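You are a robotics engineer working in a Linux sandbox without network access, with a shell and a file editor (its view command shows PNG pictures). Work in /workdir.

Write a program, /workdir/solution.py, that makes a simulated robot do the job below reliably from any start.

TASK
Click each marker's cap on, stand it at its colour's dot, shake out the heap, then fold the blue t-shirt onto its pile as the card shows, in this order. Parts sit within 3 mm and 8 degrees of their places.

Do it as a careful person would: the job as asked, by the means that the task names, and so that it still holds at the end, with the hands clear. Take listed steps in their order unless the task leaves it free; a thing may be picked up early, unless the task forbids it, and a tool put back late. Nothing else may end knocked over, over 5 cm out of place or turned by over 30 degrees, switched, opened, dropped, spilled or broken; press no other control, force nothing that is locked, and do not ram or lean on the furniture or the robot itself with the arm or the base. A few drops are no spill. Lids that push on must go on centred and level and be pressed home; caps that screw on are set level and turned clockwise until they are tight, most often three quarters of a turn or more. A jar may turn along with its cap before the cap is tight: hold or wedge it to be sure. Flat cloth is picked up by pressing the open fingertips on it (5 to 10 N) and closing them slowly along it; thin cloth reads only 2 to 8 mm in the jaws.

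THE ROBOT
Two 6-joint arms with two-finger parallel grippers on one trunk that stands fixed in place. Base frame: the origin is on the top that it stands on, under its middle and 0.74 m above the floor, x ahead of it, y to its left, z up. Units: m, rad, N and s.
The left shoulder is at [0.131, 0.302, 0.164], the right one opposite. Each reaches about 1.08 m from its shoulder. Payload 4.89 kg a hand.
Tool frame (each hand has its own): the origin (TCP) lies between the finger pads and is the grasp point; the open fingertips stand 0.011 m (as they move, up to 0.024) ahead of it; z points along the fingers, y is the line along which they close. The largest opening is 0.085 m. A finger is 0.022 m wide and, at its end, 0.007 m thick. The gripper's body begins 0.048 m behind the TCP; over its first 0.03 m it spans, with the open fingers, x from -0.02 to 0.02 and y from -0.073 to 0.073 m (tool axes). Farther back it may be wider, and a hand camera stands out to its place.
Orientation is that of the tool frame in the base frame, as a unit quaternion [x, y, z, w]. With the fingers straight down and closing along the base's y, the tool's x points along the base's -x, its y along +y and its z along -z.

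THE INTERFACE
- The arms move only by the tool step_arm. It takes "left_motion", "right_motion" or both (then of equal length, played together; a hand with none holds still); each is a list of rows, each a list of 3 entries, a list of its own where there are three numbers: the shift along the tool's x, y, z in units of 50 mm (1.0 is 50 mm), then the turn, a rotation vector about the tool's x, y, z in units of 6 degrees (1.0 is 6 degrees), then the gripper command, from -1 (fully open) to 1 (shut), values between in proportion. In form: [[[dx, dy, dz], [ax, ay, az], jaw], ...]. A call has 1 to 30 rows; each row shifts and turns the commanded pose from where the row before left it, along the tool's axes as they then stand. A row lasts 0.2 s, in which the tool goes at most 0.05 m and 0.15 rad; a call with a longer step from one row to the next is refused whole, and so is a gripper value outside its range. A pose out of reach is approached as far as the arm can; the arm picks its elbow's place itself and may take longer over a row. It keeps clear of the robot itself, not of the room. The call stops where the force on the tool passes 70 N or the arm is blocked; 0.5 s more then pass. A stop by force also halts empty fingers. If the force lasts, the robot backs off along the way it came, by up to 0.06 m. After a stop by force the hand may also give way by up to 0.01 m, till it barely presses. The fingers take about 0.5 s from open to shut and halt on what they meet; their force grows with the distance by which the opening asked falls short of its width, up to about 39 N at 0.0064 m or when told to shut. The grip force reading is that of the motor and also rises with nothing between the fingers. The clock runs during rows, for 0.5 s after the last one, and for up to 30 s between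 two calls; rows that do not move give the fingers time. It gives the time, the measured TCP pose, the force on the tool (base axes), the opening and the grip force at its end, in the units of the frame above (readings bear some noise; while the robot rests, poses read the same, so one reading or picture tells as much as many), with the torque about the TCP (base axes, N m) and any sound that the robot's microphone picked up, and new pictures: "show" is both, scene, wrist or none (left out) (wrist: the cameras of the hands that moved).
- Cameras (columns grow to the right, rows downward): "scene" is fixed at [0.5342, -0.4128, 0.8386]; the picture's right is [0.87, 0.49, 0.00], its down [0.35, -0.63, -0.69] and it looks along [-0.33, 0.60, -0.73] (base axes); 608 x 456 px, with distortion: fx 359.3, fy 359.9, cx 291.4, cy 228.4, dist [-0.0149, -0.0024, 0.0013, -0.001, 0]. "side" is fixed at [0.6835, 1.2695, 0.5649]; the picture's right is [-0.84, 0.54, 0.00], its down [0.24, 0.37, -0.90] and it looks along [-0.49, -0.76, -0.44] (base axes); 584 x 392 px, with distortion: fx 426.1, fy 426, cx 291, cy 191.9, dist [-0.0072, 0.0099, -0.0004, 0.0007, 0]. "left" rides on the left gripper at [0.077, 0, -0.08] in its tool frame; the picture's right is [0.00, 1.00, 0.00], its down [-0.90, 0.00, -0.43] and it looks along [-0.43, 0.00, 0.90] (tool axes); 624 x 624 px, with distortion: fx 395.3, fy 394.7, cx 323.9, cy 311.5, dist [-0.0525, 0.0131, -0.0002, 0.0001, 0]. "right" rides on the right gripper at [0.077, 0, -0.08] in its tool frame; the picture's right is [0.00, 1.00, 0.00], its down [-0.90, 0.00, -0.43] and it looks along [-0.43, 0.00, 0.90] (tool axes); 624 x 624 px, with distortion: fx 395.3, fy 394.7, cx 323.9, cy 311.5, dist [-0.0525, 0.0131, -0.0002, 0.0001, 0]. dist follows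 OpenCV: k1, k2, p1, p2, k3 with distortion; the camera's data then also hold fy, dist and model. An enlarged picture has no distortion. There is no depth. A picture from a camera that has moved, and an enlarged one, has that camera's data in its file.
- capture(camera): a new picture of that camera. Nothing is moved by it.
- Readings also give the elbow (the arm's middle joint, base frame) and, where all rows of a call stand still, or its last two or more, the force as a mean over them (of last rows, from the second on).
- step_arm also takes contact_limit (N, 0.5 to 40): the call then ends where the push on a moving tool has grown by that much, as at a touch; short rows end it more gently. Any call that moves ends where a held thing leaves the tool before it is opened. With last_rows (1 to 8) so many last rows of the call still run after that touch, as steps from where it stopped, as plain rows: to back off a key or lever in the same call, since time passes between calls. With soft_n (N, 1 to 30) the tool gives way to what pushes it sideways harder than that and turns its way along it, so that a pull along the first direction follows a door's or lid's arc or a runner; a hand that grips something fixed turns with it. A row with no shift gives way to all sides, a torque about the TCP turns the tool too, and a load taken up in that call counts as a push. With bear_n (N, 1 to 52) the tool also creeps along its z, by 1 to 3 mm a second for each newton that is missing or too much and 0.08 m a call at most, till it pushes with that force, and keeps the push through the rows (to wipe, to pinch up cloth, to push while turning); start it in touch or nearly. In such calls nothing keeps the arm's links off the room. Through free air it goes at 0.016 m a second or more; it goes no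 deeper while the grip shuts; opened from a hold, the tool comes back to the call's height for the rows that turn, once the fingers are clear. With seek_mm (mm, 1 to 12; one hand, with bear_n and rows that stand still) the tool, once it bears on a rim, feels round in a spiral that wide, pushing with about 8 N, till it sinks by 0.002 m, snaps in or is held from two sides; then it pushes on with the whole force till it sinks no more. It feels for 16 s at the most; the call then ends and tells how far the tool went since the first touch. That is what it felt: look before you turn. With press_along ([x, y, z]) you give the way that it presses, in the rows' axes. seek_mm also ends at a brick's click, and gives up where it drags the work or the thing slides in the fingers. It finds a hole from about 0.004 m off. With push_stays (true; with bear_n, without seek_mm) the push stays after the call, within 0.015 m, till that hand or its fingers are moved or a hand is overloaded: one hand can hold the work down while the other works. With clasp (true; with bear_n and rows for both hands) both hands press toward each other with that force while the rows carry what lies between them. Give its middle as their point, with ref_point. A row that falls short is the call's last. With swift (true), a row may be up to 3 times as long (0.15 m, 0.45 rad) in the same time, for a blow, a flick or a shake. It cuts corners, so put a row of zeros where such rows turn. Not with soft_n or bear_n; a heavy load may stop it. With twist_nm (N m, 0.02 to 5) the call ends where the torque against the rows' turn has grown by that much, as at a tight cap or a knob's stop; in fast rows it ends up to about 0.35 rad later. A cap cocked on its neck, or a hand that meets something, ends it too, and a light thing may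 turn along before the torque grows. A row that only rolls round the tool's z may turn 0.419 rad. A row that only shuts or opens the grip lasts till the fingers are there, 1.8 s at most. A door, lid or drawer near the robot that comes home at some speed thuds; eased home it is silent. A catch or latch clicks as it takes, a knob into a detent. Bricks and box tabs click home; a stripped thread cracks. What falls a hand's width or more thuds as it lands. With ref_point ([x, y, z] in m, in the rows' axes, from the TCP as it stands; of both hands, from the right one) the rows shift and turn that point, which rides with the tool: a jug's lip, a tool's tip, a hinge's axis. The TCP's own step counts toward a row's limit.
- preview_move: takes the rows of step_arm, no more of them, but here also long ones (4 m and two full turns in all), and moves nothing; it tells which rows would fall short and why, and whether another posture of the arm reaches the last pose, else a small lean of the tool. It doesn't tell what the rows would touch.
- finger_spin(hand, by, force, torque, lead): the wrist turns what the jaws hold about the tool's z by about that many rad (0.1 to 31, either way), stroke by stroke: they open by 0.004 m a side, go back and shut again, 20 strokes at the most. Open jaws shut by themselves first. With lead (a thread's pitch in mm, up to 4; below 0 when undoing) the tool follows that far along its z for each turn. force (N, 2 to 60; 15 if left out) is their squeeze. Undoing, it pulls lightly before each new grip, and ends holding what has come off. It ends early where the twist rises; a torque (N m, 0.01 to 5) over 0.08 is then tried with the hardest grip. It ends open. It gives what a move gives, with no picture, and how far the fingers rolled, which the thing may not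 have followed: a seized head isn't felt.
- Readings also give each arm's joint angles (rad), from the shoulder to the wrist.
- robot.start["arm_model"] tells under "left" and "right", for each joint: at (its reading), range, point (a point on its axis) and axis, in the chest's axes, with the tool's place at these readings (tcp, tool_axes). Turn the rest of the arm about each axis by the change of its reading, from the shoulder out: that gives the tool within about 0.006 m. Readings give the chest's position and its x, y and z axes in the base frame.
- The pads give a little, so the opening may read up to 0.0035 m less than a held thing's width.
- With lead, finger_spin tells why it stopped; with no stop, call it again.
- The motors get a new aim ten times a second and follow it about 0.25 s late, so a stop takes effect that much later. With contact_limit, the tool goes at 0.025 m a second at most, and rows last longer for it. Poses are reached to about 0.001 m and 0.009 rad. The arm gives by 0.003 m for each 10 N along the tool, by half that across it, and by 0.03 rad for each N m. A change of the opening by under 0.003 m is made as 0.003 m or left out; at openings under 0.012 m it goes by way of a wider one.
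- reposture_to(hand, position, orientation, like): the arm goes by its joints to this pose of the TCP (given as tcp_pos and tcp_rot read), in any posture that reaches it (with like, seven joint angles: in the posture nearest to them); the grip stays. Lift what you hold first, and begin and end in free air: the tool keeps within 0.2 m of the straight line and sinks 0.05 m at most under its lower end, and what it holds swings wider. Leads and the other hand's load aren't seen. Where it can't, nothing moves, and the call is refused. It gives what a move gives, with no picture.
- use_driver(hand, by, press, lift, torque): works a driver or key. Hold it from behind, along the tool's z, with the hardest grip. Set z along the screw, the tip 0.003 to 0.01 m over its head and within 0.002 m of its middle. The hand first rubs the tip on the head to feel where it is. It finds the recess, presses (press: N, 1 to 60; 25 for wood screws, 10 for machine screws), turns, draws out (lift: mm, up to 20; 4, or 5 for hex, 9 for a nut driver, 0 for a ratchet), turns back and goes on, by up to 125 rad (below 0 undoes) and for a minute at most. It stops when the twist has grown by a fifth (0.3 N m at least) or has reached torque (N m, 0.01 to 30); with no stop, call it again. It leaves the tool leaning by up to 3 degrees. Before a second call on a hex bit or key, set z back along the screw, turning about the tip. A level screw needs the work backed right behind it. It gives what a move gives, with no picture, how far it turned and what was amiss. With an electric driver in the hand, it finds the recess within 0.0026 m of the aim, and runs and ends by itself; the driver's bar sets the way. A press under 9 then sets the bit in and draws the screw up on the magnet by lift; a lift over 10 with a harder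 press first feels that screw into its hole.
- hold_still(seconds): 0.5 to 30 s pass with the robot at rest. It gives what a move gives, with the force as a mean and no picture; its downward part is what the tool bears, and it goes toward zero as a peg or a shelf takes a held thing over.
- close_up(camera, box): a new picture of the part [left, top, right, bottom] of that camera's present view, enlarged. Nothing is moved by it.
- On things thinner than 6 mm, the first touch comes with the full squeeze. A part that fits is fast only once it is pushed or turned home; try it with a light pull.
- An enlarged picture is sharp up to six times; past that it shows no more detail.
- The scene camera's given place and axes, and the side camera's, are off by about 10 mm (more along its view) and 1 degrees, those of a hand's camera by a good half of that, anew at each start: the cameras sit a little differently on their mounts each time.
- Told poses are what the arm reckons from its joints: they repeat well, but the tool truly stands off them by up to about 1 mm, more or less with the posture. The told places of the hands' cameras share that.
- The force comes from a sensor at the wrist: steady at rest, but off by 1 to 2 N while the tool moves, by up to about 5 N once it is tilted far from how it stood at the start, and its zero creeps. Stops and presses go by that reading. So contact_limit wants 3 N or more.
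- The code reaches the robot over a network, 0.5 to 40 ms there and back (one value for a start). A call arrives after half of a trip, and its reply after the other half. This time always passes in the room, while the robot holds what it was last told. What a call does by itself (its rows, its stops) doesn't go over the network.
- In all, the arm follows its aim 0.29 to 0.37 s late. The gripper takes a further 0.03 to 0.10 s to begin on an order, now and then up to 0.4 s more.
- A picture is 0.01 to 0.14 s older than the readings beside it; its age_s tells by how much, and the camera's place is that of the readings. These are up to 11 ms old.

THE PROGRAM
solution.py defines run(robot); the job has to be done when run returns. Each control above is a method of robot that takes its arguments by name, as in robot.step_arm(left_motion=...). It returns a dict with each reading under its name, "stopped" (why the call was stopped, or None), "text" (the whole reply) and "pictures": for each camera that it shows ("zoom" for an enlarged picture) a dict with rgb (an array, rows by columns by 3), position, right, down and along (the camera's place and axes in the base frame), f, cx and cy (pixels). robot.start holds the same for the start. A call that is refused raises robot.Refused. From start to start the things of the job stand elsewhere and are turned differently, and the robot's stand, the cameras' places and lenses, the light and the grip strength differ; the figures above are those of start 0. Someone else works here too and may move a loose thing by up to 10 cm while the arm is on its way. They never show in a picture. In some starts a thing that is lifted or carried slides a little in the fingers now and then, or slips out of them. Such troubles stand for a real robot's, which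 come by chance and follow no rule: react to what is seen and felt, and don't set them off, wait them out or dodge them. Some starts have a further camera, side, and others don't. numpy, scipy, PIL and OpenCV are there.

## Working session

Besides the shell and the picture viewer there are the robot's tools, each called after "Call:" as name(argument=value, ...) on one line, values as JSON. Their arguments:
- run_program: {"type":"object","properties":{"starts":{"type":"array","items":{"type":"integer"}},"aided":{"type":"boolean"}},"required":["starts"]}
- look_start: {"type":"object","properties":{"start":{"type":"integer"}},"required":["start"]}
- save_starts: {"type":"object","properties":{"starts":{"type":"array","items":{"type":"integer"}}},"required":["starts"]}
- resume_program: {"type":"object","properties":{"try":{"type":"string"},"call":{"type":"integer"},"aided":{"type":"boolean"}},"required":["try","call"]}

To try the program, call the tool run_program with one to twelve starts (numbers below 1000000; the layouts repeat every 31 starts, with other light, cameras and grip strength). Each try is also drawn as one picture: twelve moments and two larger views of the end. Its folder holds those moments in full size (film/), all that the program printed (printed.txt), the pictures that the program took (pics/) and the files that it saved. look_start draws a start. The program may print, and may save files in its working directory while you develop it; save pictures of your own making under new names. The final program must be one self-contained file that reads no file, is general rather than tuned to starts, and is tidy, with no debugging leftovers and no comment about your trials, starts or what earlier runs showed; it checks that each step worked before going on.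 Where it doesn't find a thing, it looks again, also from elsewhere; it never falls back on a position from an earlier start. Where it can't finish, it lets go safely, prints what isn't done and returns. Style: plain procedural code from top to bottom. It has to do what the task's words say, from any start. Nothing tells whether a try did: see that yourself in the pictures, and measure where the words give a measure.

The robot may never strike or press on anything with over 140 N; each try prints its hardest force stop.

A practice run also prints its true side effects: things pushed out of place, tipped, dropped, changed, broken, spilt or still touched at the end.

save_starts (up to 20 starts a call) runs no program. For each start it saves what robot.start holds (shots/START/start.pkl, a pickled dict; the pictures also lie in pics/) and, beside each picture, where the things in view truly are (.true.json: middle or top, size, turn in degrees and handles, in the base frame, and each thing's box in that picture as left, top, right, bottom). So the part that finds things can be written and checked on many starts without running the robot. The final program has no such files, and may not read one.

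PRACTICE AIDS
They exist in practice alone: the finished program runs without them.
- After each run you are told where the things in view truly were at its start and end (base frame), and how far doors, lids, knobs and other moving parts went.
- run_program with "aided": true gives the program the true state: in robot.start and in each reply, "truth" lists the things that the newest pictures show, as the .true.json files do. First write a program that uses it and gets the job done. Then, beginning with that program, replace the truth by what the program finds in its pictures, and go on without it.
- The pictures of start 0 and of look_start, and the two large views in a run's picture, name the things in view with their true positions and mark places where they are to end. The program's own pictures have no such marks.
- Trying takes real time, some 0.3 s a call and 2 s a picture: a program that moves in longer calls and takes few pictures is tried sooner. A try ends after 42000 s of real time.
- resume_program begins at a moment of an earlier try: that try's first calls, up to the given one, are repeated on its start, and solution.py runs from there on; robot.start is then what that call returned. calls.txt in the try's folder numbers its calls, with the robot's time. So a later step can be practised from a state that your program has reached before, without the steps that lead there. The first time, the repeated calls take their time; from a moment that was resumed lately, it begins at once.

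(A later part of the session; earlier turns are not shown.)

Call:
run_program(starts=[1,4,3,13,6,9,20,14], aided=true)

```text
start 1: the program ran to its end; ended at 186 s after 75 calls; force stops 0; side effects: class tee is still touched; picture: runs/066_start1/film.png
truly, at the start (base frame, m): red marker middle [0.34, -0.121, 0.017], turned 104.0 degrees; yellow marker middle [0.45, -0.121, 0.017], turned 104.0 degrees; green marker middle [0.285, -0.121, 0.017], turned 104.0 degrees; purple marker middle [0.395, -0.121, 0.017], turned 104.0 degrees; red marker cap middle [0.175, -0.004, 0.018], turned 82.0 degrees; yellow marker cap middle [0.137, -0.036, 0.018], turned -166.0 degrees; green marker cap middle [0.228, -0.165, 0.019], turned 161.0 degrees; purple marker cap middle [0.03, -0.103, 0.01], turned -60.0 degrees; blue t-shirt middle [0.052, 0.956, -0.005], its own corners (two of the hem, then the upper outer ends) [[0.037, 0.877, -0.038], [0.029, 0.954, -0.039], [0.152, 0.96, -0.039], [-0.028, 0.905, -0.037]], the middle of its top edge [0.116, 1.041, -0.038], 17% lying open; folded blue t-shirt middle [0.35, 0.081, 0.04], turned 91.0 degrees; folded blue t-shirt middle [0.342, 0.076, 0.019], turned 89.0 degrees; class board middle [0.285, -0.002, 0.011], turned 90.0 degrees
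truly, at the end (base frame, m): red marker middle [0.34, -0.121, 0.017], turned 104.0 degrees; yellow marker middle [0.45, -0.121, 0.017], turned 104.0 degrees; green marker middle [0.285, -0.121, 0.017], turned 104.0 degrees; purple marker middle [0.395, -0.121, 0.017], turned 104.0 degrees; red marker cap middle [0.175, -0.004, 0.018], turned 82.0 degrees; yellow marker cap middle [0.137, -0.036, 0.018], turned -166.0 degrees; green marker cap middle [0.228, -0.165, 0.019], turned 161.0 degrees; purple marker cap middle [0.03, -0.103, 0.01], turned -60.0 degrees; blue t-shirt middle [0.292, 0.442, 0.05], its own corners (two of the hem, then the upper outer ends) [[0.421, 0.279, 0.006], [0.342, 0.284, 0.285], [0.216, 0.514, 0.019], [0.372, 0.685, 0.007]], the middle of its top edge [0.278, 0.473, 0.018], 38% lying open; folded blue t-shirt middle [0.35, 0.081, 0.04], turned 91.0 degrees; folded blue t-shirt middle [0.342, 0.076, 0.019], turned 89.0 degrees; marker block middle [0.127, 0.108, 0.029], turned 90.0 degrees; class board middle [0.285, -0.002, 0.011], turned 90.0 degrees

start 4: the program ran to its end; ended at 321 s after 125 calls; force stops 0; side effects: none; picture: runs/066_start4/film.png
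truly, at the start (base frame, m): red marker middle [0.34, -0.021, 0.017], turned 105.0 degrees; yellow marker middle [0.45, -0.021, 0.017], turned 105.0 degrees; green marker middle [0.285, -0.021, 0.017], turned 105.0 degrees; purple marker middle [0.395, -0.021, 0.017], turned 105.0 degrees; red marker cap middle [0.179, -0.015, 0.019], turned -179.0 degrees; yellow marker cap middle [0.12, 0.053, 0.019], turned 173.0 degrees; green marker cap middle [0.21, -0.052, 0.03], turned -90.0 degrees; purple marker cap middle [0.109, -0.055, 0.019], turned 76.0 degrees; blue t-shirt middle [-0.03, 1.029, -0.005], its own corners (two of the hem, then the upper outer ends) [[-0.036, 0.948, -0.038], [-0.053, 1.025, -0.039], [0.069, 1.044, -0.039], [-0.104, 0.97, -0.037]], the middle of its top edge [0.024, 1.12, -0.038], 17% lying open; folded blue t-shirt middle [0.35, 0.181, 0.04], turned 91.0 degrees; folded blue t-shirt middle [0.342, 0.176, 0.019], turned 89.0 degrees; class board middle [0.285, 0.098, 0.011], turned 90.0 degrees; marker block middle [0.127, 0.208, 0.029], turned 90.0 degrees
truly, at the end (base frame, m): red marker middle [0.34, -0.021, 0.017], turned 104.0 degrees; yellow marker middle [0.45, -0.021, 0.017], turned 104.0 degrees; green marker middle [0.285, -0.021, 0.017], turned 104.0 degrees; purple marker middle [0.395, -0.021, 0.017], turned 104.0 degrees; red marker cap middle [0.178, -0.013, 0.019], turned 99.0 degrees; yellow marker cap middle [0.12, 0.055, 0.019], turned 90.0 degrees; green marker cap middle [0.21, -0.052, 0.03], turned -90.0 degrees; purple marker cap middle [0.107, -0.054, 0.019], turned 157.0 degrees; blue t-shirt middle [0.43, 0.161, 0.056], its own corners (two of the hem, then the upper outer ends) [[0.285, 0.059, 0.035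], [0.304, 0.251, 0.064], [0.45, 0.076, 0.052], [0.505, 0.136, 0.003]], the middle of its top edge [0.433, 0.051, 0.066], 31% lying open; class board middle [0.285, 0.098, 0.011], turned 90.0 degrees; folded blue t-shirt middle [0.35, 0.181, 0.04], turned 91.0 degrees; folded blue t-shirt middle [0.342, 0.176, 0.019], turned 89.0 degrees; marker block middle [0.127, 0.208, 0.029], turned 90.0 degrees

start 3: the program ran to its end; ended at 339 s after 135 calls; force stops 0; side effects: none; picture: runs/066_start3/film.png
truly, at the start (base frame, m): red marker middle [0.39, -0.071, 0.017], turned 105.0 degrees; yellow marker middle [0.5, -0.071, 0.017], turned 105.0 degrees; green marker middle [0.335, -0.071, 0.017], turned 105.0 degrees; purple marker middle [0.445, -0.071, 0.017], turned 105.0 degrees; red marker cap middle [0.29, -0.063, 0.019], turned -131.0 degrees; yellow marker cap middle [0.179, 0.037, 0.019], turned 109.0 degrees; green marker cap middle [0.26, -0.102, 0.03], turned -90.0 degrees; purple marker cap middle [0.242, -0.14, 0.019], turned -8.0 degrees; blue t-shirt middle [0.071, 1.006, -0.005], its own corners (two of the hem, then the upper outer ends) [[0.058, 0.926, -0.038], [0.048, 1.004, -0.039], [0.171, 1.011, -0.039], [-0.008, 0.954, -0.037]], the middle of its top edge [0.133, 1.092, -0.038], 17% lying open; folded blue t-shirt middle [0.4, 0.131, 0.04], turned 91.0 degrees; folded blue t-shirt middle [0.392, 0.126, 0.019], turned 89.0 degrees; class board middle [0.335, 0.048, 0.011], turned 90.0 degrees; marker block middle [0.177, 0.158, 0.029], turned 90.0 degrees
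truly, at the end (base frame, m): red marker middle [0.39, -0.071, 0.017], turned 104.0 degrees; yellow marker middle [0.5, -0.071, 0.017], turned 104.0 degrees; green marker middle [0.335, -0.071, 0.017], turned 104.0 degrees; purple marker middle [0.445, -0.071, 0.017], turned 104.0 degrees; red marker cap middle [0.288, -0.062, 0.019], turned 150.0 degrees; yellow marker cap middle [0.176, 0.037, 0.019], turned -166.0 degrees; green marker cap middle [0.26, -0.102, 0.03], turned -90.0 degrees; purple marker cap middle [0.243, -0.137, 0.019], turned 75.0 degrees; blue t-shirt middle [0.426, 0.124, 0.061], its own corners (two of the hem, then the upper outer ends) [[0.331, 0.021, 0.044], [0.303, 0.217, 0.058], [0.409, 0.056, 0.062], [0.433, 0.122, 0.052]], the middle of its top edge [0.305, 0.105, 0.054], 31% lying open; class board middle [0.335, 0.048, 0.011], turned 90.0 degrees; folded blue t-shirt middle [0.4, 0.131, 0.04], turned 91.0 degrees; folded blue t-shirt middle [0.392, 0.126, 0.019], turned 89.0 degrees; marker block middle [0.177, 0.158, 0.029], turned 90.0 degrees

start 13: the program ran to its end; ended at 345 s after 126 calls; force stops 0; side effects: none; picture: runs/066_start13/film.png
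truly, at the start (base frame, m): red marker middle [0.34, -0.221, 0.017], turned 104.0 degrees; yellow marker middle [0.45, -0.221, 0.017], turned 104.0 degrees; green marker middle [0.285, -0.221, 0.017], turned 104.0 degrees; purple marker middle [0.395, -0.221, 0.017], turned 104.0 degrees; red marker cap middle [0.249, -0.187, 0.019], turned -38.0 degrees; yellow marker cap middle [0.175, -0.146, 0.019], turned 115.0 degrees; green marker cap middle [0.239, -0.285, 0.019], turned -7.0 degrees; purple marker cap middle [0.166, -0.249, 0.019], turned -95.0 degrees; blue t-shirt middle [0.022, 0.857, -0.005], its own corners (two of the hem, then the upper outer ends) [[0.016, 0.776, -0.038], [-0.001, 0.853, -0.039], [0.121, 0.872, -0.039], [-0.052, 0.798, -0.037]], the middle of its top edge [0.076, 0.948, -0.038], 17% lying open; folded blue t-shirt middle [0.35, -0.019, 0.04], turned 91.0 degrees; folded blue t-shirt middle [0.342, -0.024, 0.019], turned 89.0 degrees; class board middle [0.285, -0.102, 0.011], turned 90.0 degrees
truly, at the end (base frame, m): red marker middle [0.34, -0.221, 0.017], turned 104.0 degrees; yellow marker middle [0.45, -0.221, 0.017], turned 104.0 degrees; green marker middle [0.285, -0.221, 0.017], turned 104.0 degrees; purple marker middle [0.395, -0.221, 0.017], turned 104.0 degrees; red marker cap middle [0.251, -0.186, 0.019], turned 50.0 degrees; yellow marker cap middle [0.172, -0.147, 0.019], turned -158.0 degrees; green marker cap middle [0.24, -0.283, 0.019], turned 76.0 degrees; purple marker cap middle [0.164, -0.249, 0.019], turned -177.0 degrees; blue t-shirt middle [0.372, -0.022, 0.061], its own corners (two of the hem, then the upper outer ends) [[0.274, -0.139, 0.036], [0.289, 0.022, 0.056], [0.355, -0.071, 0.062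], [0.352, -0.048, 0.051]], the middle of its top edge [0.245, -0.018, 0.052], 31% lying open; class board middle [0.285, -0.102, 0.011], turned 90.0 degrees; folded blue t-shirt middle [0.35, -0.019, 0.04], turned 91.0 degrees; folded blue t-shirt middle [0.342, -0.024, 0.019], turned 89.0 degrees; rag middle [0.099, 1.064, -0.015], its own corners [[0.035, 1.041, -0.032], [0.098, 0.982, -0.021], [0.045, 1.025, 0.019], [0.112, 1.176, -0.039]], 21% lying open; marker block middle [0.127, 0.008, 0.029], turned 90.0 degrees

start 6: the program ran to its end; ended at 160 s after 71 calls; force stops 0; side effects: class tee is still touched; picture: runs/066_start6/film.png
truly, at the start (base frame, m): red marker middle [0.34, -0.121, 0.017], turned 105.0 degrees; yellow marker middle [0.45, -0.121, 0.017], turned 105.0 degrees; green marker middle [0.285, -0.121, 0.017], turned 105.0 degrees; purple marker middle [0.395, -0.121, 0.017], turned 105.0 degrees; red marker cap middle [0.172, -0.115, 0.019], turned 69.0 degrees; yellow marker cap middle [0.103, -0.028, 0.019], turned -44.0 degrees; green marker cap middle [0.187, -0.184, 0.019], turned 46.0 degrees; purple marker cap middle [0.15, -0.177, 0.019], turned -161.0 degrees; blue t-shirt middle [0.004, 0.951, -0.005], its own corners (two of the hem, then the upper outer ends) [[0.007, 0.87, -0.038], [-0.018, 0.944, -0.039], [0.101, 0.976, -0.039], [-0.063, 0.884, -0.037]], the middle of its top edge [0.048, 1.048, -0.038], 18% lying open; folded blue t-shirt middle [0.35, 0.081, 0.04], turned 91.0 degrees; folded blue t-shirt middle [0.342, 0.076, 0.019], turned 89.0 degrees; class board middle [0.285, -0.002, 0.011], turned 90.0 degrees; marker block middle [0.127, 0.108, 0.029], turned 90.0 degrees
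truly, at the end (base frame, m): red marker middle [0.34, -0.121, 0.017], turned 105.0 degrees; yellow marker middle [0.45, -0.121, 0.017], turned 105.0 degrees; green marker middle [0.285, -0.121, 0.017], turned 105.0 degrees; purple marker middle [0.395, -0.121, 0.017], turned 105.0 degrees; red marker cap middle [0.172, -0.115, 0.019], turned 69.0 degrees; yellow marker cap middle [0.103, -0.028, 0.019], turned -44.0 degrees; green marker cap middle [0.187, -0.184, 0.019], turned 46.0 degrees; purple marker cap middle [0.15, -0.177, 0.019], turned -161.0 degrees; blue t-shirt middle [0.293, 0.42, 0.054], its own corners (two of the hem, then the upper outer ends) [[0.402, 0.252, 0.032], [0.377, 0.287, 0.228], [0.163, 0.495, 0.029], [0.39, 0.633, 0.006]], the middle of its top edge [0.242, 0.458, 0.034], 36% lying open; folded blue t-shirt middle [0.35, 0.081, 0.04], turned 91.0 degrees; folded blue t-shirt middle [0.342, 0.076, 0.019], turned 89.0 degrees; marker block middle [0.127, 0.108, 0.029], turned 90.0 degrees; class board middle [0.285, -0.002, 0.011], turned 90.0 degrees

start 9: the program ran to its end; ended at 276 s after 118 calls; force stops 0; side effects: none; picture: runs/066_start9/film.png
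truly, at the start (base frame, m): red marker middle [0.34, -0.021, 0.017], turned 104.0 degrees; yellow marker middle [0.45, -0.021, 0.017], turned 104.0 degrees; green marker middle [0.285, -0.021, 0.017], turned 104.0 degrees; purple marker middle [0.395, -0.021, 0.017], turned 104.0 degrees; red marker cap middle [0.183, -0.016, 0.018], turned -169.0 degrees; yellow marker cap middle [0.026, 0.076, 0.01], turned -1.0 degrees; green marker cap middle [0.237, -0.048, 0.018], turned 147.0 degrees; purple marker cap middle [0.092, -0.055, 0.018], turned 51.0 degrees; blue t-shirt middle [-0.003, 1.051, -0.005], its own corners (two of the hem, then the upper outer ends) [[-0.005, 0.971, -0.038], [-0.026, 1.046, -0.039], [0.095, 1.071, -0.039], [-0.074, 0.989, -0.037]], the middle of its top edge [0.046, 1.146, -0.038], 17% lying open; folded blue t-shirt middle [0.35, 0.181, 0.04], turned 91.0 degrees; folded blue t-shirt middle [0.342, 0.176, 0.019], turned 89.0 degrees; class board middle [0.285, 0.098, 0.011], turned 90.0 degrees; marker block middle [0.127, 0.208, 0.029], turned 90.0 degrees
truly, at the end (base frame, m): red marker middle [0.34, -0.021, 0.017], turned 104.0 degrees; yellow marker middle [0.45, -0.021, 0.017], turned 104.0 degrees; green marker middle [0.285, -0.021, 0.017], turned 104.0 degrees; purple marker middle [0.395, -0.021, 0.017], turned 104.0 degrees; red marker cap middle [0.183, -0.016, 0.018], turned -169.0 degrees; yellow marker cap middle [0.026, 0.076, 0.01], turned -1.0 degrees; green marker cap middle [0.237, -0.048, 0.018], turned 147.0 degrees; purple marker cap middle [0.092, -0.055, 0.018], turned 51.0 degrees; blue t-shirt middle [0.435, 0.179, 0.049], its own corners (two of the hem, then the upper outer ends) [[0.264,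 0.152, 0.052], [0.276, 0.252, 0.065], [0.493, 0.109, 0.046], [0.489, 0.174, 0.004]], the middle of its top edge [0.492, 0.056, 0.03], 33% lying open; class board middle [0.285, 0.098, 0.011], turned 90.0 degrees; folded blue t-shirt middle [0.35, 0.181, 0.04], turned 91.0 degrees; folded blue t-shirt middle [0.342, 0.176, 0.019], turned 89.0 degrees; marker block middle [0.127, 0.208, 0.029], turned 90.0 degrees

start 20: the program ran to its end; ended at 172 s after 73 calls; force stops 0; side effects: class tee is still touched; picture: runs/066_start20/film.png
truly, at the start (base frame, m): red marker middle [0.34, -0.121, 0.017], turned 105.0 degrees; yellow marker middle [0.45, -0.121, 0.017], turned 105.0 degrees; green marker middle [0.285, -0.121, 0.017], turned 105.0 degrees; purple marker middle [0.395, -0.121, 0.017], turned 105.0 degrees; red marker cap middle [0.181, -0.095, 0.019], turned -68.0 degrees; yellow marker cap middle [0.156, -0.013, 0.019], turned 132.0 degrees; green marker cap middle [0.23, -0.165, 0.019], turned 116.0 degrees; purple marker cap middle [0.164, -0.143, 0.019], turned -104.0 degrees; blue t-shirt middle [0.022, 0.947, -0.005], its own corners (two of the hem, then the upper outer ends) [[-0.001, 0.87, -0.038], [-0.001, 0.948, -0.039], [0.122, 0.94, -0.039], [-0.063, 0.905, -0.037]], the middle of its top edge [0.095, 1.024, -0.038], 17% lying open; folded blue t-shirt middle [0.35, 0.081, 0.04], turned 91.0 degrees; folded blue t-shirt middle [0.342, 0.076, 0.019], turned 89.0 degrees; class board middle [0.285, -0.002, 0.011], turned 90.0 degrees; marker block middle [0.127, 0.108, 0.029], turned 90.0 degrees
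truly, at the end (base frame, m): red marker middle [0.34, -0.121, 0.017], turned 105.0 degrees; yellow marker middle [0.45, -0.121, 0.017], turned 105.0 degrees; green marker middle [0.285, -0.121, 0.017], turned 105.0 degrees; purple marker middle [0.395, -0.121, 0.017], turned 105.0 degrees; red marker cap middle [0.181, -0.095, 0.019], turned -68.0 degrees; yellow marker cap middle [0.156, -0.013, 0.019], turned 132.0 degrees; green marker cap middle [0.23, -0.165, 0.019], turned 116.0 degrees; purple marker cap middle [0.164, -0.143, 0.019], turned -104.0 degrees; blue t-shirt middle [0.284, 0.423, 0.06], its own corners (two of the hem, then the upper outer ends) [[0.465, 0.287, 0.007], [0.356, 0.273, 0.291], [0.128, 0.455, 0.085], [0.329, 0.672, 0.005]], the middle of its top edge [0.265, 0.448, 0.022], 40% lying open; folded blue t-shirt middle [0.35, 0.081, 0.04], turned 91.0 degrees; folded blue t-shirt middle [0.342, 0.076, 0.019], turned 89.0 degrees; marker block middle [0.127, 0.108, 0.029], turned 90.0 degrees; class board middle [0.285, -0.002, 0.011], turned 90.0 degrees

start 14: the program ran to its end; ended at 64 s after 36 calls; force stops 0; side effects: class tee is still touched; picture: runs/066_start14/film.png
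truly, at the start (base frame, m): red marker middle [0.34, -0.221, 0.017], turned 105.0 degrees; yellow marker middle [0.45, -0.221, 0.017], turned 105.0 degrees; green marker middle [0.285, -0.221, 0.017], turned 105.0 degrees; purple marker middle [0.395, -0.221, 0.017], turned 105.0 degrees; red marker cap middle [0.21, -0.182, 0.03], turned -90.0 degrees; yellow marker cap middle [0.149, -0.137, 0.019], turned 156.0 degrees; green marker cap middle [0.192, -0.266, 0.019], turned 11.0 degrees; purple marker cap middle [0.176, -0.231, 0.019], turned -56.0 degrees; blue t-shirt middle [-0.017, 0.86, -0.005], its own corners (two of the hem, then the upper outer ends) [[-0.024, 0.78, -0.038], [-0.04, 0.857, -0.039], [0.082, 0.873, -0.039], [-0.092, 0.803, -0.037]], the middle of its top edge [0.039, 0.95, -0.038], 17% lying open; folded blue t-shirt middle [0.35, -0.019, 0.04], turned 91.0 degrees; folded blue t-shirt middle [0.342, -0.024, 0.019], turned 89.0 degrees; class board middle [0.285, -0.102, 0.011], turned 90.0 degrees; marker block middle [0.127, 0.008, 0.029], turned 90.0 degrees
truly, at the end (base frame, m): red marker middle [0.34, -0.221, 0.017], turned 105.0 degrees; yellow marker middle [0.45, -0.221, 0.017], turned 105.0 degrees; green marker middle [0.285, -0.221, 0.017], turned 105.0 degrees; purple marker middle [0.395, -0.221, 0.017], turned 105.0 degrees; red marker cap middle [0.21, -0.182, 0.03], turned -90.0 degrees; yellow marker cap middle [0.149, -0.137, 0.019], turned 156.0 degrees; green marker cap middle [0.192, -0.266, 0.019], turned 11.0 degrees; purple marker cap middle [0.176, -0.231, 0.019], turned -56.0 degrees; blue t-shirt middle [0.306, 0.567, 0.042], its own corners (two of the hem, then the upper outer ends) [[0.287, 0.47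, 0.022], [0.321, 0.341, 0.004], [0.385, 0.441, 0.001], [0.21, 0.669, 0.118]], the middle of its top edge [0.281, 0.645, 0.002], 30% lying open; folded blue t-shirt middle [0.35, -0.019, 0.04], turned 91.0 degrees; folded blue t-shirt middle [0.342, -0.024, 0.019], turned 89.0 degrees; marker block middle [0.127, 0.008, 0.029], turned 90.0 degrees; rag middle [0.099, 1.064, -0.015], its own corners [[0.035, 1.041, -0.032], [0.098, 0.982, -0.021], [0.045, 1.025, 0.019], [0.112, 1.176, -0.039]], 21% lying open
```

```bash
cd /workdir && for d in runs/066*; do echo "== $d $(tail -1 $d/calls.txt)"; grep -v -e '^   truth' -e '^\[\(heap\|hang\|tail\|diag\|flat\|one\|strip\|dragged\|half\|bare\|pile\)\]' -e 'pressed' $d/log.txt | sed -e 's/| l \[[^]]*\] F\[[^]]*\]/l/' -e 's/| r \[[^]]*\] F\[[^]]*\]/r/' | cut -c1-170; done
```

```text
== runs/066_start1 75 186.1 s step_arm
pile [ 0.002 -0.     0.   ] 180.0 (202.0, 226.0)
[pinch l[265.  -0.] cost 1] t=50.6 wall=280 l w0.0052 r w0.0853
[pinch r[11.  0.] cost 1] t=83.7 wall=865 l w0.0028 r w0.0020
length 0.4620000000000003 span 0.4999065093579109
open [0.157 0.26  1.639] [0.346 0.35  1.815] 0.54 print 17.1 | 1 94 0.97 | -1 230 0.53
[pinch r[94. 30.] l[259. -15.] cost 24] t=137.8 wall=1334 l w0.0015 r w0.0015
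open [0.354 0.329 1.71 ] [0.346 0.35  1.815] 0.77 print 0.0 | -1 97 0.94 | 1 101 0.76
[pinch r[276. -15.] l[332.  45.] cost 34] t=173.5 wall=1536 l w0.0000 r w0.0024
[pinch r[276. -15.] l[331.  45.] cost 34] t=182.8 wall=1664 l w0.0020 r w0.0024
   ## step_arm the left upper arm leant on something, up to 44 N 
CRASH 1539, in fold_shirt
    m, lie = lay_open()
             ~~~~~~~~^^
  File "solution.py", line 1452, in lay_open
    spread(m, sides[side], side)
    ~~~~~~^^^^^^^^^^^^^^^^^^^^^^
  File "solution.py", line 1419, in spread
    follow(legs[:2])
    ~~~~~~^^^^^^^^^^
  File "solution.py", line 1071, in follow
    reply = go(*sum(legs, []), step=step, **kw)
  File "solution.py", line 141, in go
    return play(through(list(stops) or [goal], step, turn), **kw)
  File "solution.py", line 119, in play
    raise Stuck("a move was stopped: " + reply["stopped"])
<run_path>.Stuck: a move was stopped: stopped in row 14 (left hand): the held thing left the tool; the commanded pose is now the measured one

[end] t=186.1 wall=1717 l w0.0000 r w0.0024
== runs/066_start13 126 344.8 s capture
pile [0.002 0.    0.   ] 181.04162657260895 (226.03536987304688, 203.52996826171875)
[pinch l[273.  -0.] cost 1] t=49.5 wall=260 l w0.0061 r w0.0853
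[pinch r[18.  0.] cost 1] t=94.8 wall=1060 l w0.0032 r w0.0043
length 0.4420000000000003 span 0.46802963818310556
open [0.182 0.253 1.656] [0.344 0.27  1.745] 0.46 print 18.9 | 1 94 0.92 | -1 235 0.52
[pinch r[275. -15.] l[239.  -0.] cost 12] t=151.1 wall=1451 l w0.0023 r w0.0023
open [0.341 0.247 1.65 ] [0.344 0.27  1.745] 0.88 print 0.0 | -1 95 0.98 | 1 95 0.73
[pinch r[275.  -0.] l[289.  45.] cost 22] t=190.0 wall=1662 l w0.0017 r w0.0023
check a side's fold [0.343 0.244 1.659] 0.83 0.89 -0.006 0.055
[pinch r[95. -0.] l[60. -0.] cost 1] t=222.4 wall=1818 l w0.0023 r w0.0017
check a side's fold [0.341 0.248 1.68 ] 0.64 0.87 -0.001 0.027
[pinch l[231.  15.] r[141.   0.] cost 3] t=261.0 wall=2110 l w0.0043 r w0.0052
dragged [ 0.455 -0.084  1.745] [ 0.45  -0.073  1.78 ] 0.0018668788426663275
check the hem's fold [ 0.453 -0.08   1.773] 1.00 1.00 -0.002 0.007
pile [0.002 0.    0.   ] 181.94148647785187 (227.6658172607422, 202.42608642578125)
length 0.2607733116457662
[pinch l[102.  15.] r[281. -15.] cost 5] t=310.6 wall=2454 l w0.0064 r w0.0055
on pile [-0.125  0.121 -0.124  0.122] 17.919999999999998
== runs/066_start14 36 63.6 s capture
pile [ 0.003 -0.     0.   ] 181.1017061471939 (225.84283447265625, 203.30853271484375)
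[pinch l[261.  -0.] cost 1] t=44.4 wall=142 l w0.0040 r w0.0852
CRASH ne 1379, in shake_out
    pinch(m, {"right": [spot, at(spot, 0.22), slack["right"]]})
    ~~~~~^^^^^^^^^^^^^^^^^^^^^^^^^^^^^^^^^^^^^^^^^^^^^^^^^^^^^^
  File "solution.py", line 1108, in pinch
    hover, down, *legs = plan({h: [t[0] + 0.07 * Z] + t for h, t in tracks.items()}, closing, (layers - 2) * 0.001 / width)
                         ~~~~^^^^^^^^^^^^^^^^^^^^^^^^^^^^^^^^^^^^^^^^^^^^^^^^^^^^^^^^^^^^^^^^^^^^^^^^^^^^^^^^^^^^^^^^^^^^^^
  File "solution.py", line 1055, in plan
    return plan(given, closing, slant, 0.03)
  File "solution.py", line 1057, in plan
    raise Stuck("the arms have no room for a move with the shirt")
<run_path>.Stuck: the arms have no room for a move with the shirt

[end] t=63.6 wall=537 l w0.0036 r w0.0852
== runs/066_start20 73 171.9 s step_arm
pile [0.001 0.001 0.   ] 181.6846843957901 (227.9014434814453, 203.3826446533203)
[pinch l[253.  -0.] cost 1] t=48.9 wall=313 l w0.0055 r w0.0852
[pinch r[ 4. -0.] cost 2] t=82.9 wall=913 l w0.0031 r w0.0024
length 0.4660000000000003 span 0.49064965088909673
open [0.169 0.259 1.671] [0.347 0.34  1.815] 0.54 print 17.5 | 1 97 0.98 | -1 300 0.49
[pinch r[97. 30.] l[241. -16.] cost 21] t=131.0 wall=1293 l w0.0017 r w0.0024
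open [0.342 0.325 1.754] [0.347 0.34  1.815] 0.82 print 0.0 | -1 99 0.90 | 1 100 0.97
[pinch r[279. -15.] l[314.  30.] cost 22] t=168.5 wall=1506 l w0.0019 r w0.0024
   ## step_arm the left upper arm leant on something, up to 58 N 
CRASH 1539, in fold_shirt
    m, lie = lay_open()
             ~~~~~~~~^^
  File "solution.py", line 1452, in lay_open
    spread(m, sides[side], side)
    ~~~~~~^^^^^^^^^^^^^^^^^^^^^^
  File "solution.py", line 1419, in spread
    follow(legs[:2])
    ~~~~~~^^^^^^^^^^
  File "solution.py", line 1071, in follow
    reply = go(*sum(legs, []), step=step, **kw)
  File "solution.py", line 141, in go
    return play(through(list(stops) or [goal], step, turn), **kw)
  File "solution.py", line 119, in play
    raise Stuck("a move was stopped: " + reply["stopped"])
<run_path>.Stuck: a move was stopped: stopped in row 14 (left hand): the held thing left the tool; the commanded pose is now the measured one

[end] t=171.9 wall=1559 l w0.0000 r w0.0019
== runs/066_start3 135 339.0 s capture
pile [0.001 0.001 0.   ] 180.0 (204.0, 226.0)
[pinch l[245.   0.] cost 1] t=48.6 wall=316 l w0.0035 r w0.0853
[pinch r[350.   0.] cost 6] t=81.5 wall=788 l w0.0020 r w0.0020
length 0.5140000000000003 span 0.5529153740879128
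open [0.249 0.287 1.739] [0.398 0.34  1.85 ] 0.55 print 18.9 | 1 100 0.90 | -1 86 0.61
[pinch r[101.  -0.] l[246.  -0.] cost 9] t=128.7 wall=1195 l w0.0017 r w0.0043
open [0.394 0.313 1.704] [0.398 0.34  1.85 ] 0.79 print 0.0 | -1 96 0.94 | 1 98 0.83
[pinch r[96. 15.] l[310.  45.] cost 26] t=156.9 wall=1466 l w0.0017 r w0.0020
   ## step_arm the left upper arm leant on something, up to 55 N 
open [0.401 0.318 1.75 ] [0.398 0.34  1.85 ] 0.93 print 0.0 | -1 99 0.97 | 1 102 0.95
[pinch r[100.  15.] l[315.  45.] cost 19] t=185.5 wall=1641 l w0.0020 r w0.0020
check a side's fold [0.411 0.314 1.757] 0.75 0.99 -0.004 0.020
[pinch r[101.  15.] l[66. -0.] cost 1] t=210.4 wall=1776 l w0.0020 r w0.0020
check a side's fold [0.428 0.317 1.86 ] 0.75 0.98 -0.015 0.016
[pinch l[242.  15.] r[152.  -0.] cost 18] t=244.8 wall=2003 l w0.0029 r w0.0017
[pinch l[242.  15.] r[152.   0.] cost 18] t=254.1 wall=2135 l w0.0029 r w0.0052
dragged [0.506 0.067 1.745] [0.507 0.073 1.745] 0.002451579552143812
check the hem's fold [0.48  0.075 1.661] 0.75 0.84 -0.020 0.004
pile [0.002 0.001 0.   ] 181.0230301618576 (226.21389770507812, 203.71749877929688)
length 0.25611812748532825
[pinch l[ 95. -15.] r[275. -15.] cost 10] t=298.5 wall=2469 l w0.0049 r w0.0067
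[pinch l[ 95. -15.] r[275. -15.] cost 10] t=308.2 wall=2663 l w0.0075 r w0.0064
on pile [-0.126  0.113 -0.13   0.121] 19.2
CRASH Traceback (most recent call last):
  File "solution.py", line 576, in guarded
    f()
    ~^^
  File "solution.py", line 1553, in job
    fold_shirt()
    ~~~~~~~~~~^^
  File "solution.py", line 1542, in fold_shirt
    put_on_pile(*fold_hem(m, lie))
    ~~~~~~~~~~~^^^^^^^^^^^^^^^^^^^
  File "solution.py", line 1534, in put_on_pile
    raise Stuck("the shirt doesn't lie neatly on the pile")
<run_path>.Stuck: the shirt doesn't lie neatly on the pile

[end] t=339.0 wall=2881 l w0.0847 r w0.0853
== runs/066_start4 125 321.0 s capture
pile [-0.  0.  0.] 180.0 (202.0, 226.0)
[pinch l[288.  -0.] cost 1] t=41.9 wall=117 l w0.0000 r w0.0853
[pinch l[288.  -0.] cost 1] t=46.2 wall=211 l w0.0000 r w0.0853
[pinch l[288.  -0.] cost 1] t=55.8 wall=457 l w0.0071 r w0.0853
[pinch r[212. -15.] cost 30] t=85.0 wall=992 l w0.0044 r w0.0024
length 0.4540000000000003 span 0.4737761326339928
open [0.199 0.329 1.684] [0.348 0.38  1.85 ] 0.58 print 19.8 | 1 96 1.00 | -1 134 0.56
[pinch r[96. 15.] l[241.  -0.] cost 33] t=132.6 wall=1380 l w0.0020 r w0.0020
open [0.334 0.369 1.734] [0.348 0.38  1.85 ] 0.96 print 0.0 | -1 99 0.97 | 1 99 0.97
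[pinch r[159.  45.] l[335.  30.] cost 94] t=173.2 wall=1676 l w0.0017 r w0.0054
check a side's fold [0.353 0.366 1.753] 0.74 0.92 -0.004 0.023
[pinch r[101.  15.] l[65.  0.] cost 4] t=205.5 wall=1886 l w0.0054 r w0.0020
check a side's fold [0.359 0.366 1.844] 0.75 0.91 -0.004 0.019
[pinch l[241.  15.] r[131.  16.] cost 41] t=241.0 wall=2160 l w0.0044 r w0.0068
dragged [0.455 0.116 1.745] [0.447 0.119 1.815] 0.0019678010836673963
check the hem's fold [0.439 0.122 1.81 ] 0.91 0.95 -0.019 0.004
pile [-0.  0.  0.] 180.0 (202.0, 226.0)
length 0.2551468298590504
[pinch l[164.  38.] r[283. -15.] cost 52] t=288.5 wall=2544 l w0.0088 r w0.0068
on pile [-0.169  0.107 -0.139  0.135] 0.0
CRASH Traceback (most recent call last):
  File "solution.py", line 576, in guarded
    f()
    ~^^
  File "solution.py", line 1553, in job
    fold_shirt()
    ~~~~~~~~~~^^
  File "solution.py", line 1542, in fold_shirt
    put_on_pile(*fold_hem(m, lie))
    ~~~~~~~~~~~^^^^^^^^^^^^^^^^^^^
  File "solution.py", line 1534, in put_on_pile
    raise Stuck("the shirt doesn't lie neatly on the pile")
<run_path>.Stuck: the shirt doesn't lie neatly on the pile

[end] t=320.9 wall=2799 l w0.0847 r w0.0853
== runs/066_start6 71 160.3 s step_arm
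pile [0.002 0.001 0.   ] 181.06091177463531 (225.99830627441406, 201.78024291992188)
[pinch l[244.  -0.] cost 1] t=44.1 wall=174 l w0.0016 r w0.0851
[pinch r[206.  -0.] cost 3] t=74.7 wall=692 l w0.0016 r w0.0026
length 0.5020000000000003 span 0.5254197425401591
open [0.221 0.253 1.764] [0.347 0.34  1.815] 0.50 print 20.4 | 1 100 0.67 | -1 304 0.54
[pinch r[100.  15.] l[245.  -0.] cost 15] t=120.0 wall=1256 l w0.0016 r w0.0029
open [0.292 0.271 1.597] [0.347 0.34  1.815] 0.56 print 0.0 | -1 98 0.66 | 1 92 0.81
[pinch r[279. -15.] l[314.  30.] cost 19] t=156.9 wall=1521 l w0.0016 r w0.0026
   ## step_arm the left upper arm leant on something, up to 56 N 
CRASH 1539, in fold_shirt
    m, lie = lay_open()
             ~~~~~~~~^^
  File "solution.py", line 1452, in lay_open
    spread(m, sides[side], side)
    ~~~~~~^^^^^^^^^^^^^^^^^^^^^^
  File "solution.py", line 1419, in spread
    follow(legs[:2])
    ~~~~~~^^^^^^^^^^
  File "solution.py", line 1071, in follow
    reply = go(*sum(legs, []), step=step, **kw)
  File "solution.py", line 141, in go
    return play(through(list(stops) or [goal], step, turn), **kw)
  File "solution.py", line 119, in play
    raise Stuck("a move was stopped: " + reply["stopped"])
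<run_path>.Stuck: a move was stopped: stopped in row 14 (left hand): the held thing left the tool; the commanded pose is now the measured one

[end] t=160.3 wall=1570 l w0.0000 r w0.0016
== runs/066_start9 118 276.3 s capture
pile [ 0.002 -0.     0.   ] 181.00508606433868 (226.10556030273438, 203.58270263671875)
[pinch l[272.  -1.] cost 1] t=40.0 wall=161 l w0.0036 r w0.0851
[pinch r[69. 15.] cost 34] t=67.6 wall=682 l w0.0032 r w0.0015
length 0.4620000000000003 span 0.5033937937403753
open [0.172 0.343 1.671] [0.349 0.39  1.85 ] 0.52 print 16.7 | 1 97 0.89 | -1 135 0.60
[pinch r[117.  30.] l[262. -15.] cost 48] t=108.2 wall=1083 l w0.0015 r w0.0025
open [0.351 0.367 1.726] [0.349 0.39  1.85 ] 0.95 print 0.0 | -1 98 0.98 | 1 99 0.81
[pinch r[119.  30.] l[354.  45.] cost 75] t=146.0 wall=1318 l w0.0015 r w0.0021
check a side's fold [0.353 0.364 1.71 ] 0.79 0.91 -0.008 0.045
[pinch r[98. 15.] l[243.  -0.] cost 6] t=171.8 wall=1468 l w0.0021 r w0.0021
check a side's fold [0.356 0.363 1.738] 0.91 1.00 -0.001 0.014
[pinch l[234.  15.] r[125.  17.] cost 41] t=208.2 wall=1713 l w0.0029 r w0.0065
dragged [0.456 0.117 1.745] [0.434 0.126 1.71 ] 0.0019235216488237973
check the hem's fold [0.403 0.138 1.653] 0.98 1.00 -0.005 0.011
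pile [ 0.002 -0.     0.   ] 181.0230301618576 (226.10678100585938, 203.57467651367188)
length 0.24397562731945727
[pinch l[135.  25.] r[115.  27.] cost 38] t=248.5 wall=2046 l w0.0084 r w0.0055
on pile [-0.19   0.109 -0.154  0.142] 0.0
CRASH Traceback (most recent call last):
  File "solution.py", line 576, in guarded
    f()
    ~^^
  File "solution.py", line 1553, in job
    fold_shirt()
    ~~~~~~~~~~^^
  File "solution.py", line 1542, in fold_shirt
    put_on_pile(*fold_hem(m, lie))
    ~~~~~~~~~~~^^^^^^^^^^^^^^^^^^^
  File "solution.py", line 1534, in put_on_pile
    raise Stuck("the shirt doesn't lie neatly on the pile")
<run_path>.Stuck: the shirt doesn't lie neatly on the pile

[end] t=276.3 wall=2331 l w0.0851 r w0.0847
```

```bash
cd /workdir; ls; ls src; wc -l src/*.py; cat all.py; cat mk.sh
```

```text
all.py
aside.py
both.py
both2.py
cal.py
cal2.py
cal3.py
chk.py
dry.py
dry2.py
dry3.py
drym.py
fake.py
feas.py
feas2.py
feas3.py
geo.py
meet.py
mk.sh
off.py
pics
pile.py
ptop.py
reach2.py
reach3.py
runs
shots
solution.py
src
start0
stats.py
t1.py
t10.py
t2.py
t3.py
t4.py
t5.py
t6.py
t7.py
t8.py
t9.py
tmp
tools.py
top.py
trace.py
tsee.py
vis.py
b1.py
base.py
c1.py
cam.py
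cloth.py
cloth_v1.py
cloth_v2.py
cloth_v3.py
dbg.py
e1.py
e2.py
e3.py
e4.py
e5.py
e6.py
e7.py
e8.py
e9.py
f1.py
f2.py
f3.py
fold.py
fold_v1.py
g1.py
g2.py
g3.py
g4.py
g5.py
g6.py
g7.py
kin.py
kin_old.py
kin_v1.py
kin_v2.py
markers.py
rods.py
see.py
shirt.py
x1.py
x2.py
x3.py
x4.py
x5.py
y1.py
y2.py
y3.py
z1.py
z2.py
z3.py
    12 src/b1.py
   141 src/base.py
    64 src/c1.py
   115 src/cam.py
   148 src/cloth.py
   149 src/cloth_v1.py
   123 src/cloth_v2.py
   146 src/cloth_v3.py
   156 src/dbg.py
    33 src/e1.py
    24 src/e2.py
    51 src/e3.py
    37 src/e4.py
    31 src/e5.py
    45 src/e6.py
    89 src/e7.py
    51 src/e8.py
    64 src/e9.py
    71 src/f1.py
    34 src/f2.py
    34 src/f3.py
   151 src/fold.py
   159 src/fold_v1.py
    88 src/g1.py
    91 src/g2.py
    55 src/g3.py
    14 src/g4.py
    52 src/g5.py
    84 src/g6.py
    65 src/g7.py
   181 src/kin.py
    67 src/kin_old.py
   125 src/kin_v1.py
   166 src/kin_v2.py
   296 src/markers.py
    96 src/rods.py
   125 src/see.py
   284 src/shirt.py
    20 src/x1.py
    18 src/x2.py
    52 src/x3.py
    48 src/x4.py
   134 src/x5.py
    17 src/y1.py
    17 src/y2.py
    39 src/y3.py
    92 src/z1.py
    52 src/z2.py
    35 src/z3.py
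  4241 total
"""all.py run...: per run one row: top views of the kept stages, the pile view and the oblique view"""
from tsee import *
import os
n=310; rows=[]; only=os.environ.get('ONLY','')
for r in sys.argv[1:]:
  for dr in sorted(glob.glob(f'runs/{r}*')):
    ims=[]
    for f in sorted(glob.glob(dr+'/v*.pkl')):
        tag=os.path.basename(f)[4:-4]
        if (only and not any(o in tag for o in only.split(','))) or (not only and tag in ('dragged','hang','heap','tail')): continue
        d=pickle.load(open(f,'rb')); setup(d); t=d['truth'] or {}; pile='pile' in tag; size=''
        if pile: c,half,z=np.array([0.35,0.081])+d['shift'][:2],0.17,0.07
        else:
            m=cloth_map(d['views'][::-1],0.005)
            if m is None: continue
            c=(m['points'].min(0)+m['points'].max(0))/2; half=max(np.ptp(m['points'],axis=0).max()/2+0.02,0.16); z=0.005
            rr=cv2.minAreaRect((m['points']*1000).astype(np.float32)); size=f" {min(rr[1]):.0f}x{max(rr[1]):.0f}"
        g=np.dstack([*np.meshgrid(c[0]+np.linspace(-half,half,n),c[1]+np.linspace(-half,half,n),indexing='ij'),np.full((n,n),z)])
        im=np.zeros((n,n,3),np.uint8)
        for v in d['views'][::-1 if pile else 1]:
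            ok=warp(v,g,255-255*v['hidden']*(not pile))==255; im[ok]=warp(v,g)[ok]
        im=np.ascontiguousarray(im[:,:,::-1]); px=lambda p: tuple(int(x) for x in (((np.array(p[:2])-c)/half/2+0.5)*n)[::-1])
        if pile: cv2.rectangle(im,px(c-[0.122,0.1075]),px(c+[0.122,0.1075]),(0,255,255),1)
        for p in t.get('own_corners',[])[:2]+[t.get('neck',c)]: cv2.circle(im,px(p),2,(0,0,255),-1)
        for k,s in enumerate([f[5:-4].replace('start',''),f"top {t.get('top_z')} open {t.get('lies_open')}{size}"]): cv2.putText(im,s,(3,12+13*k),0,0.4,(0,255,255),1)
        ims.append(im)
    if os.path.exists(dr+'/oblique.png') and (not only or 'pile' in only): ims.append(cv2.resize(cv2.imread(dr+'/oblique.png')[60:420,140:500],(n,n),interpolation=cv2.INTER_AREA))
    rows.append(ims)
W=int(os.environ.get('W',0)) or min(max(len(r) for r in rows),6)
blank=np.zeros((n,n,3),np.uint8)
flat_=sum(rows,[]) if os.environ.get('W') else sum([r+[blank]*(-len(r)%W) for r in rows],[])
flat_+=[blank]*(-len(flat_)%W)
cv2.imwrite('tmp/a.png',np.vstack([np.hstack(flat_[i:i+W]) for i in range(0,len(flat_),W)]))
#!/bin/bash
cd /workdir/src; cat "$@" > ../solution.py
```

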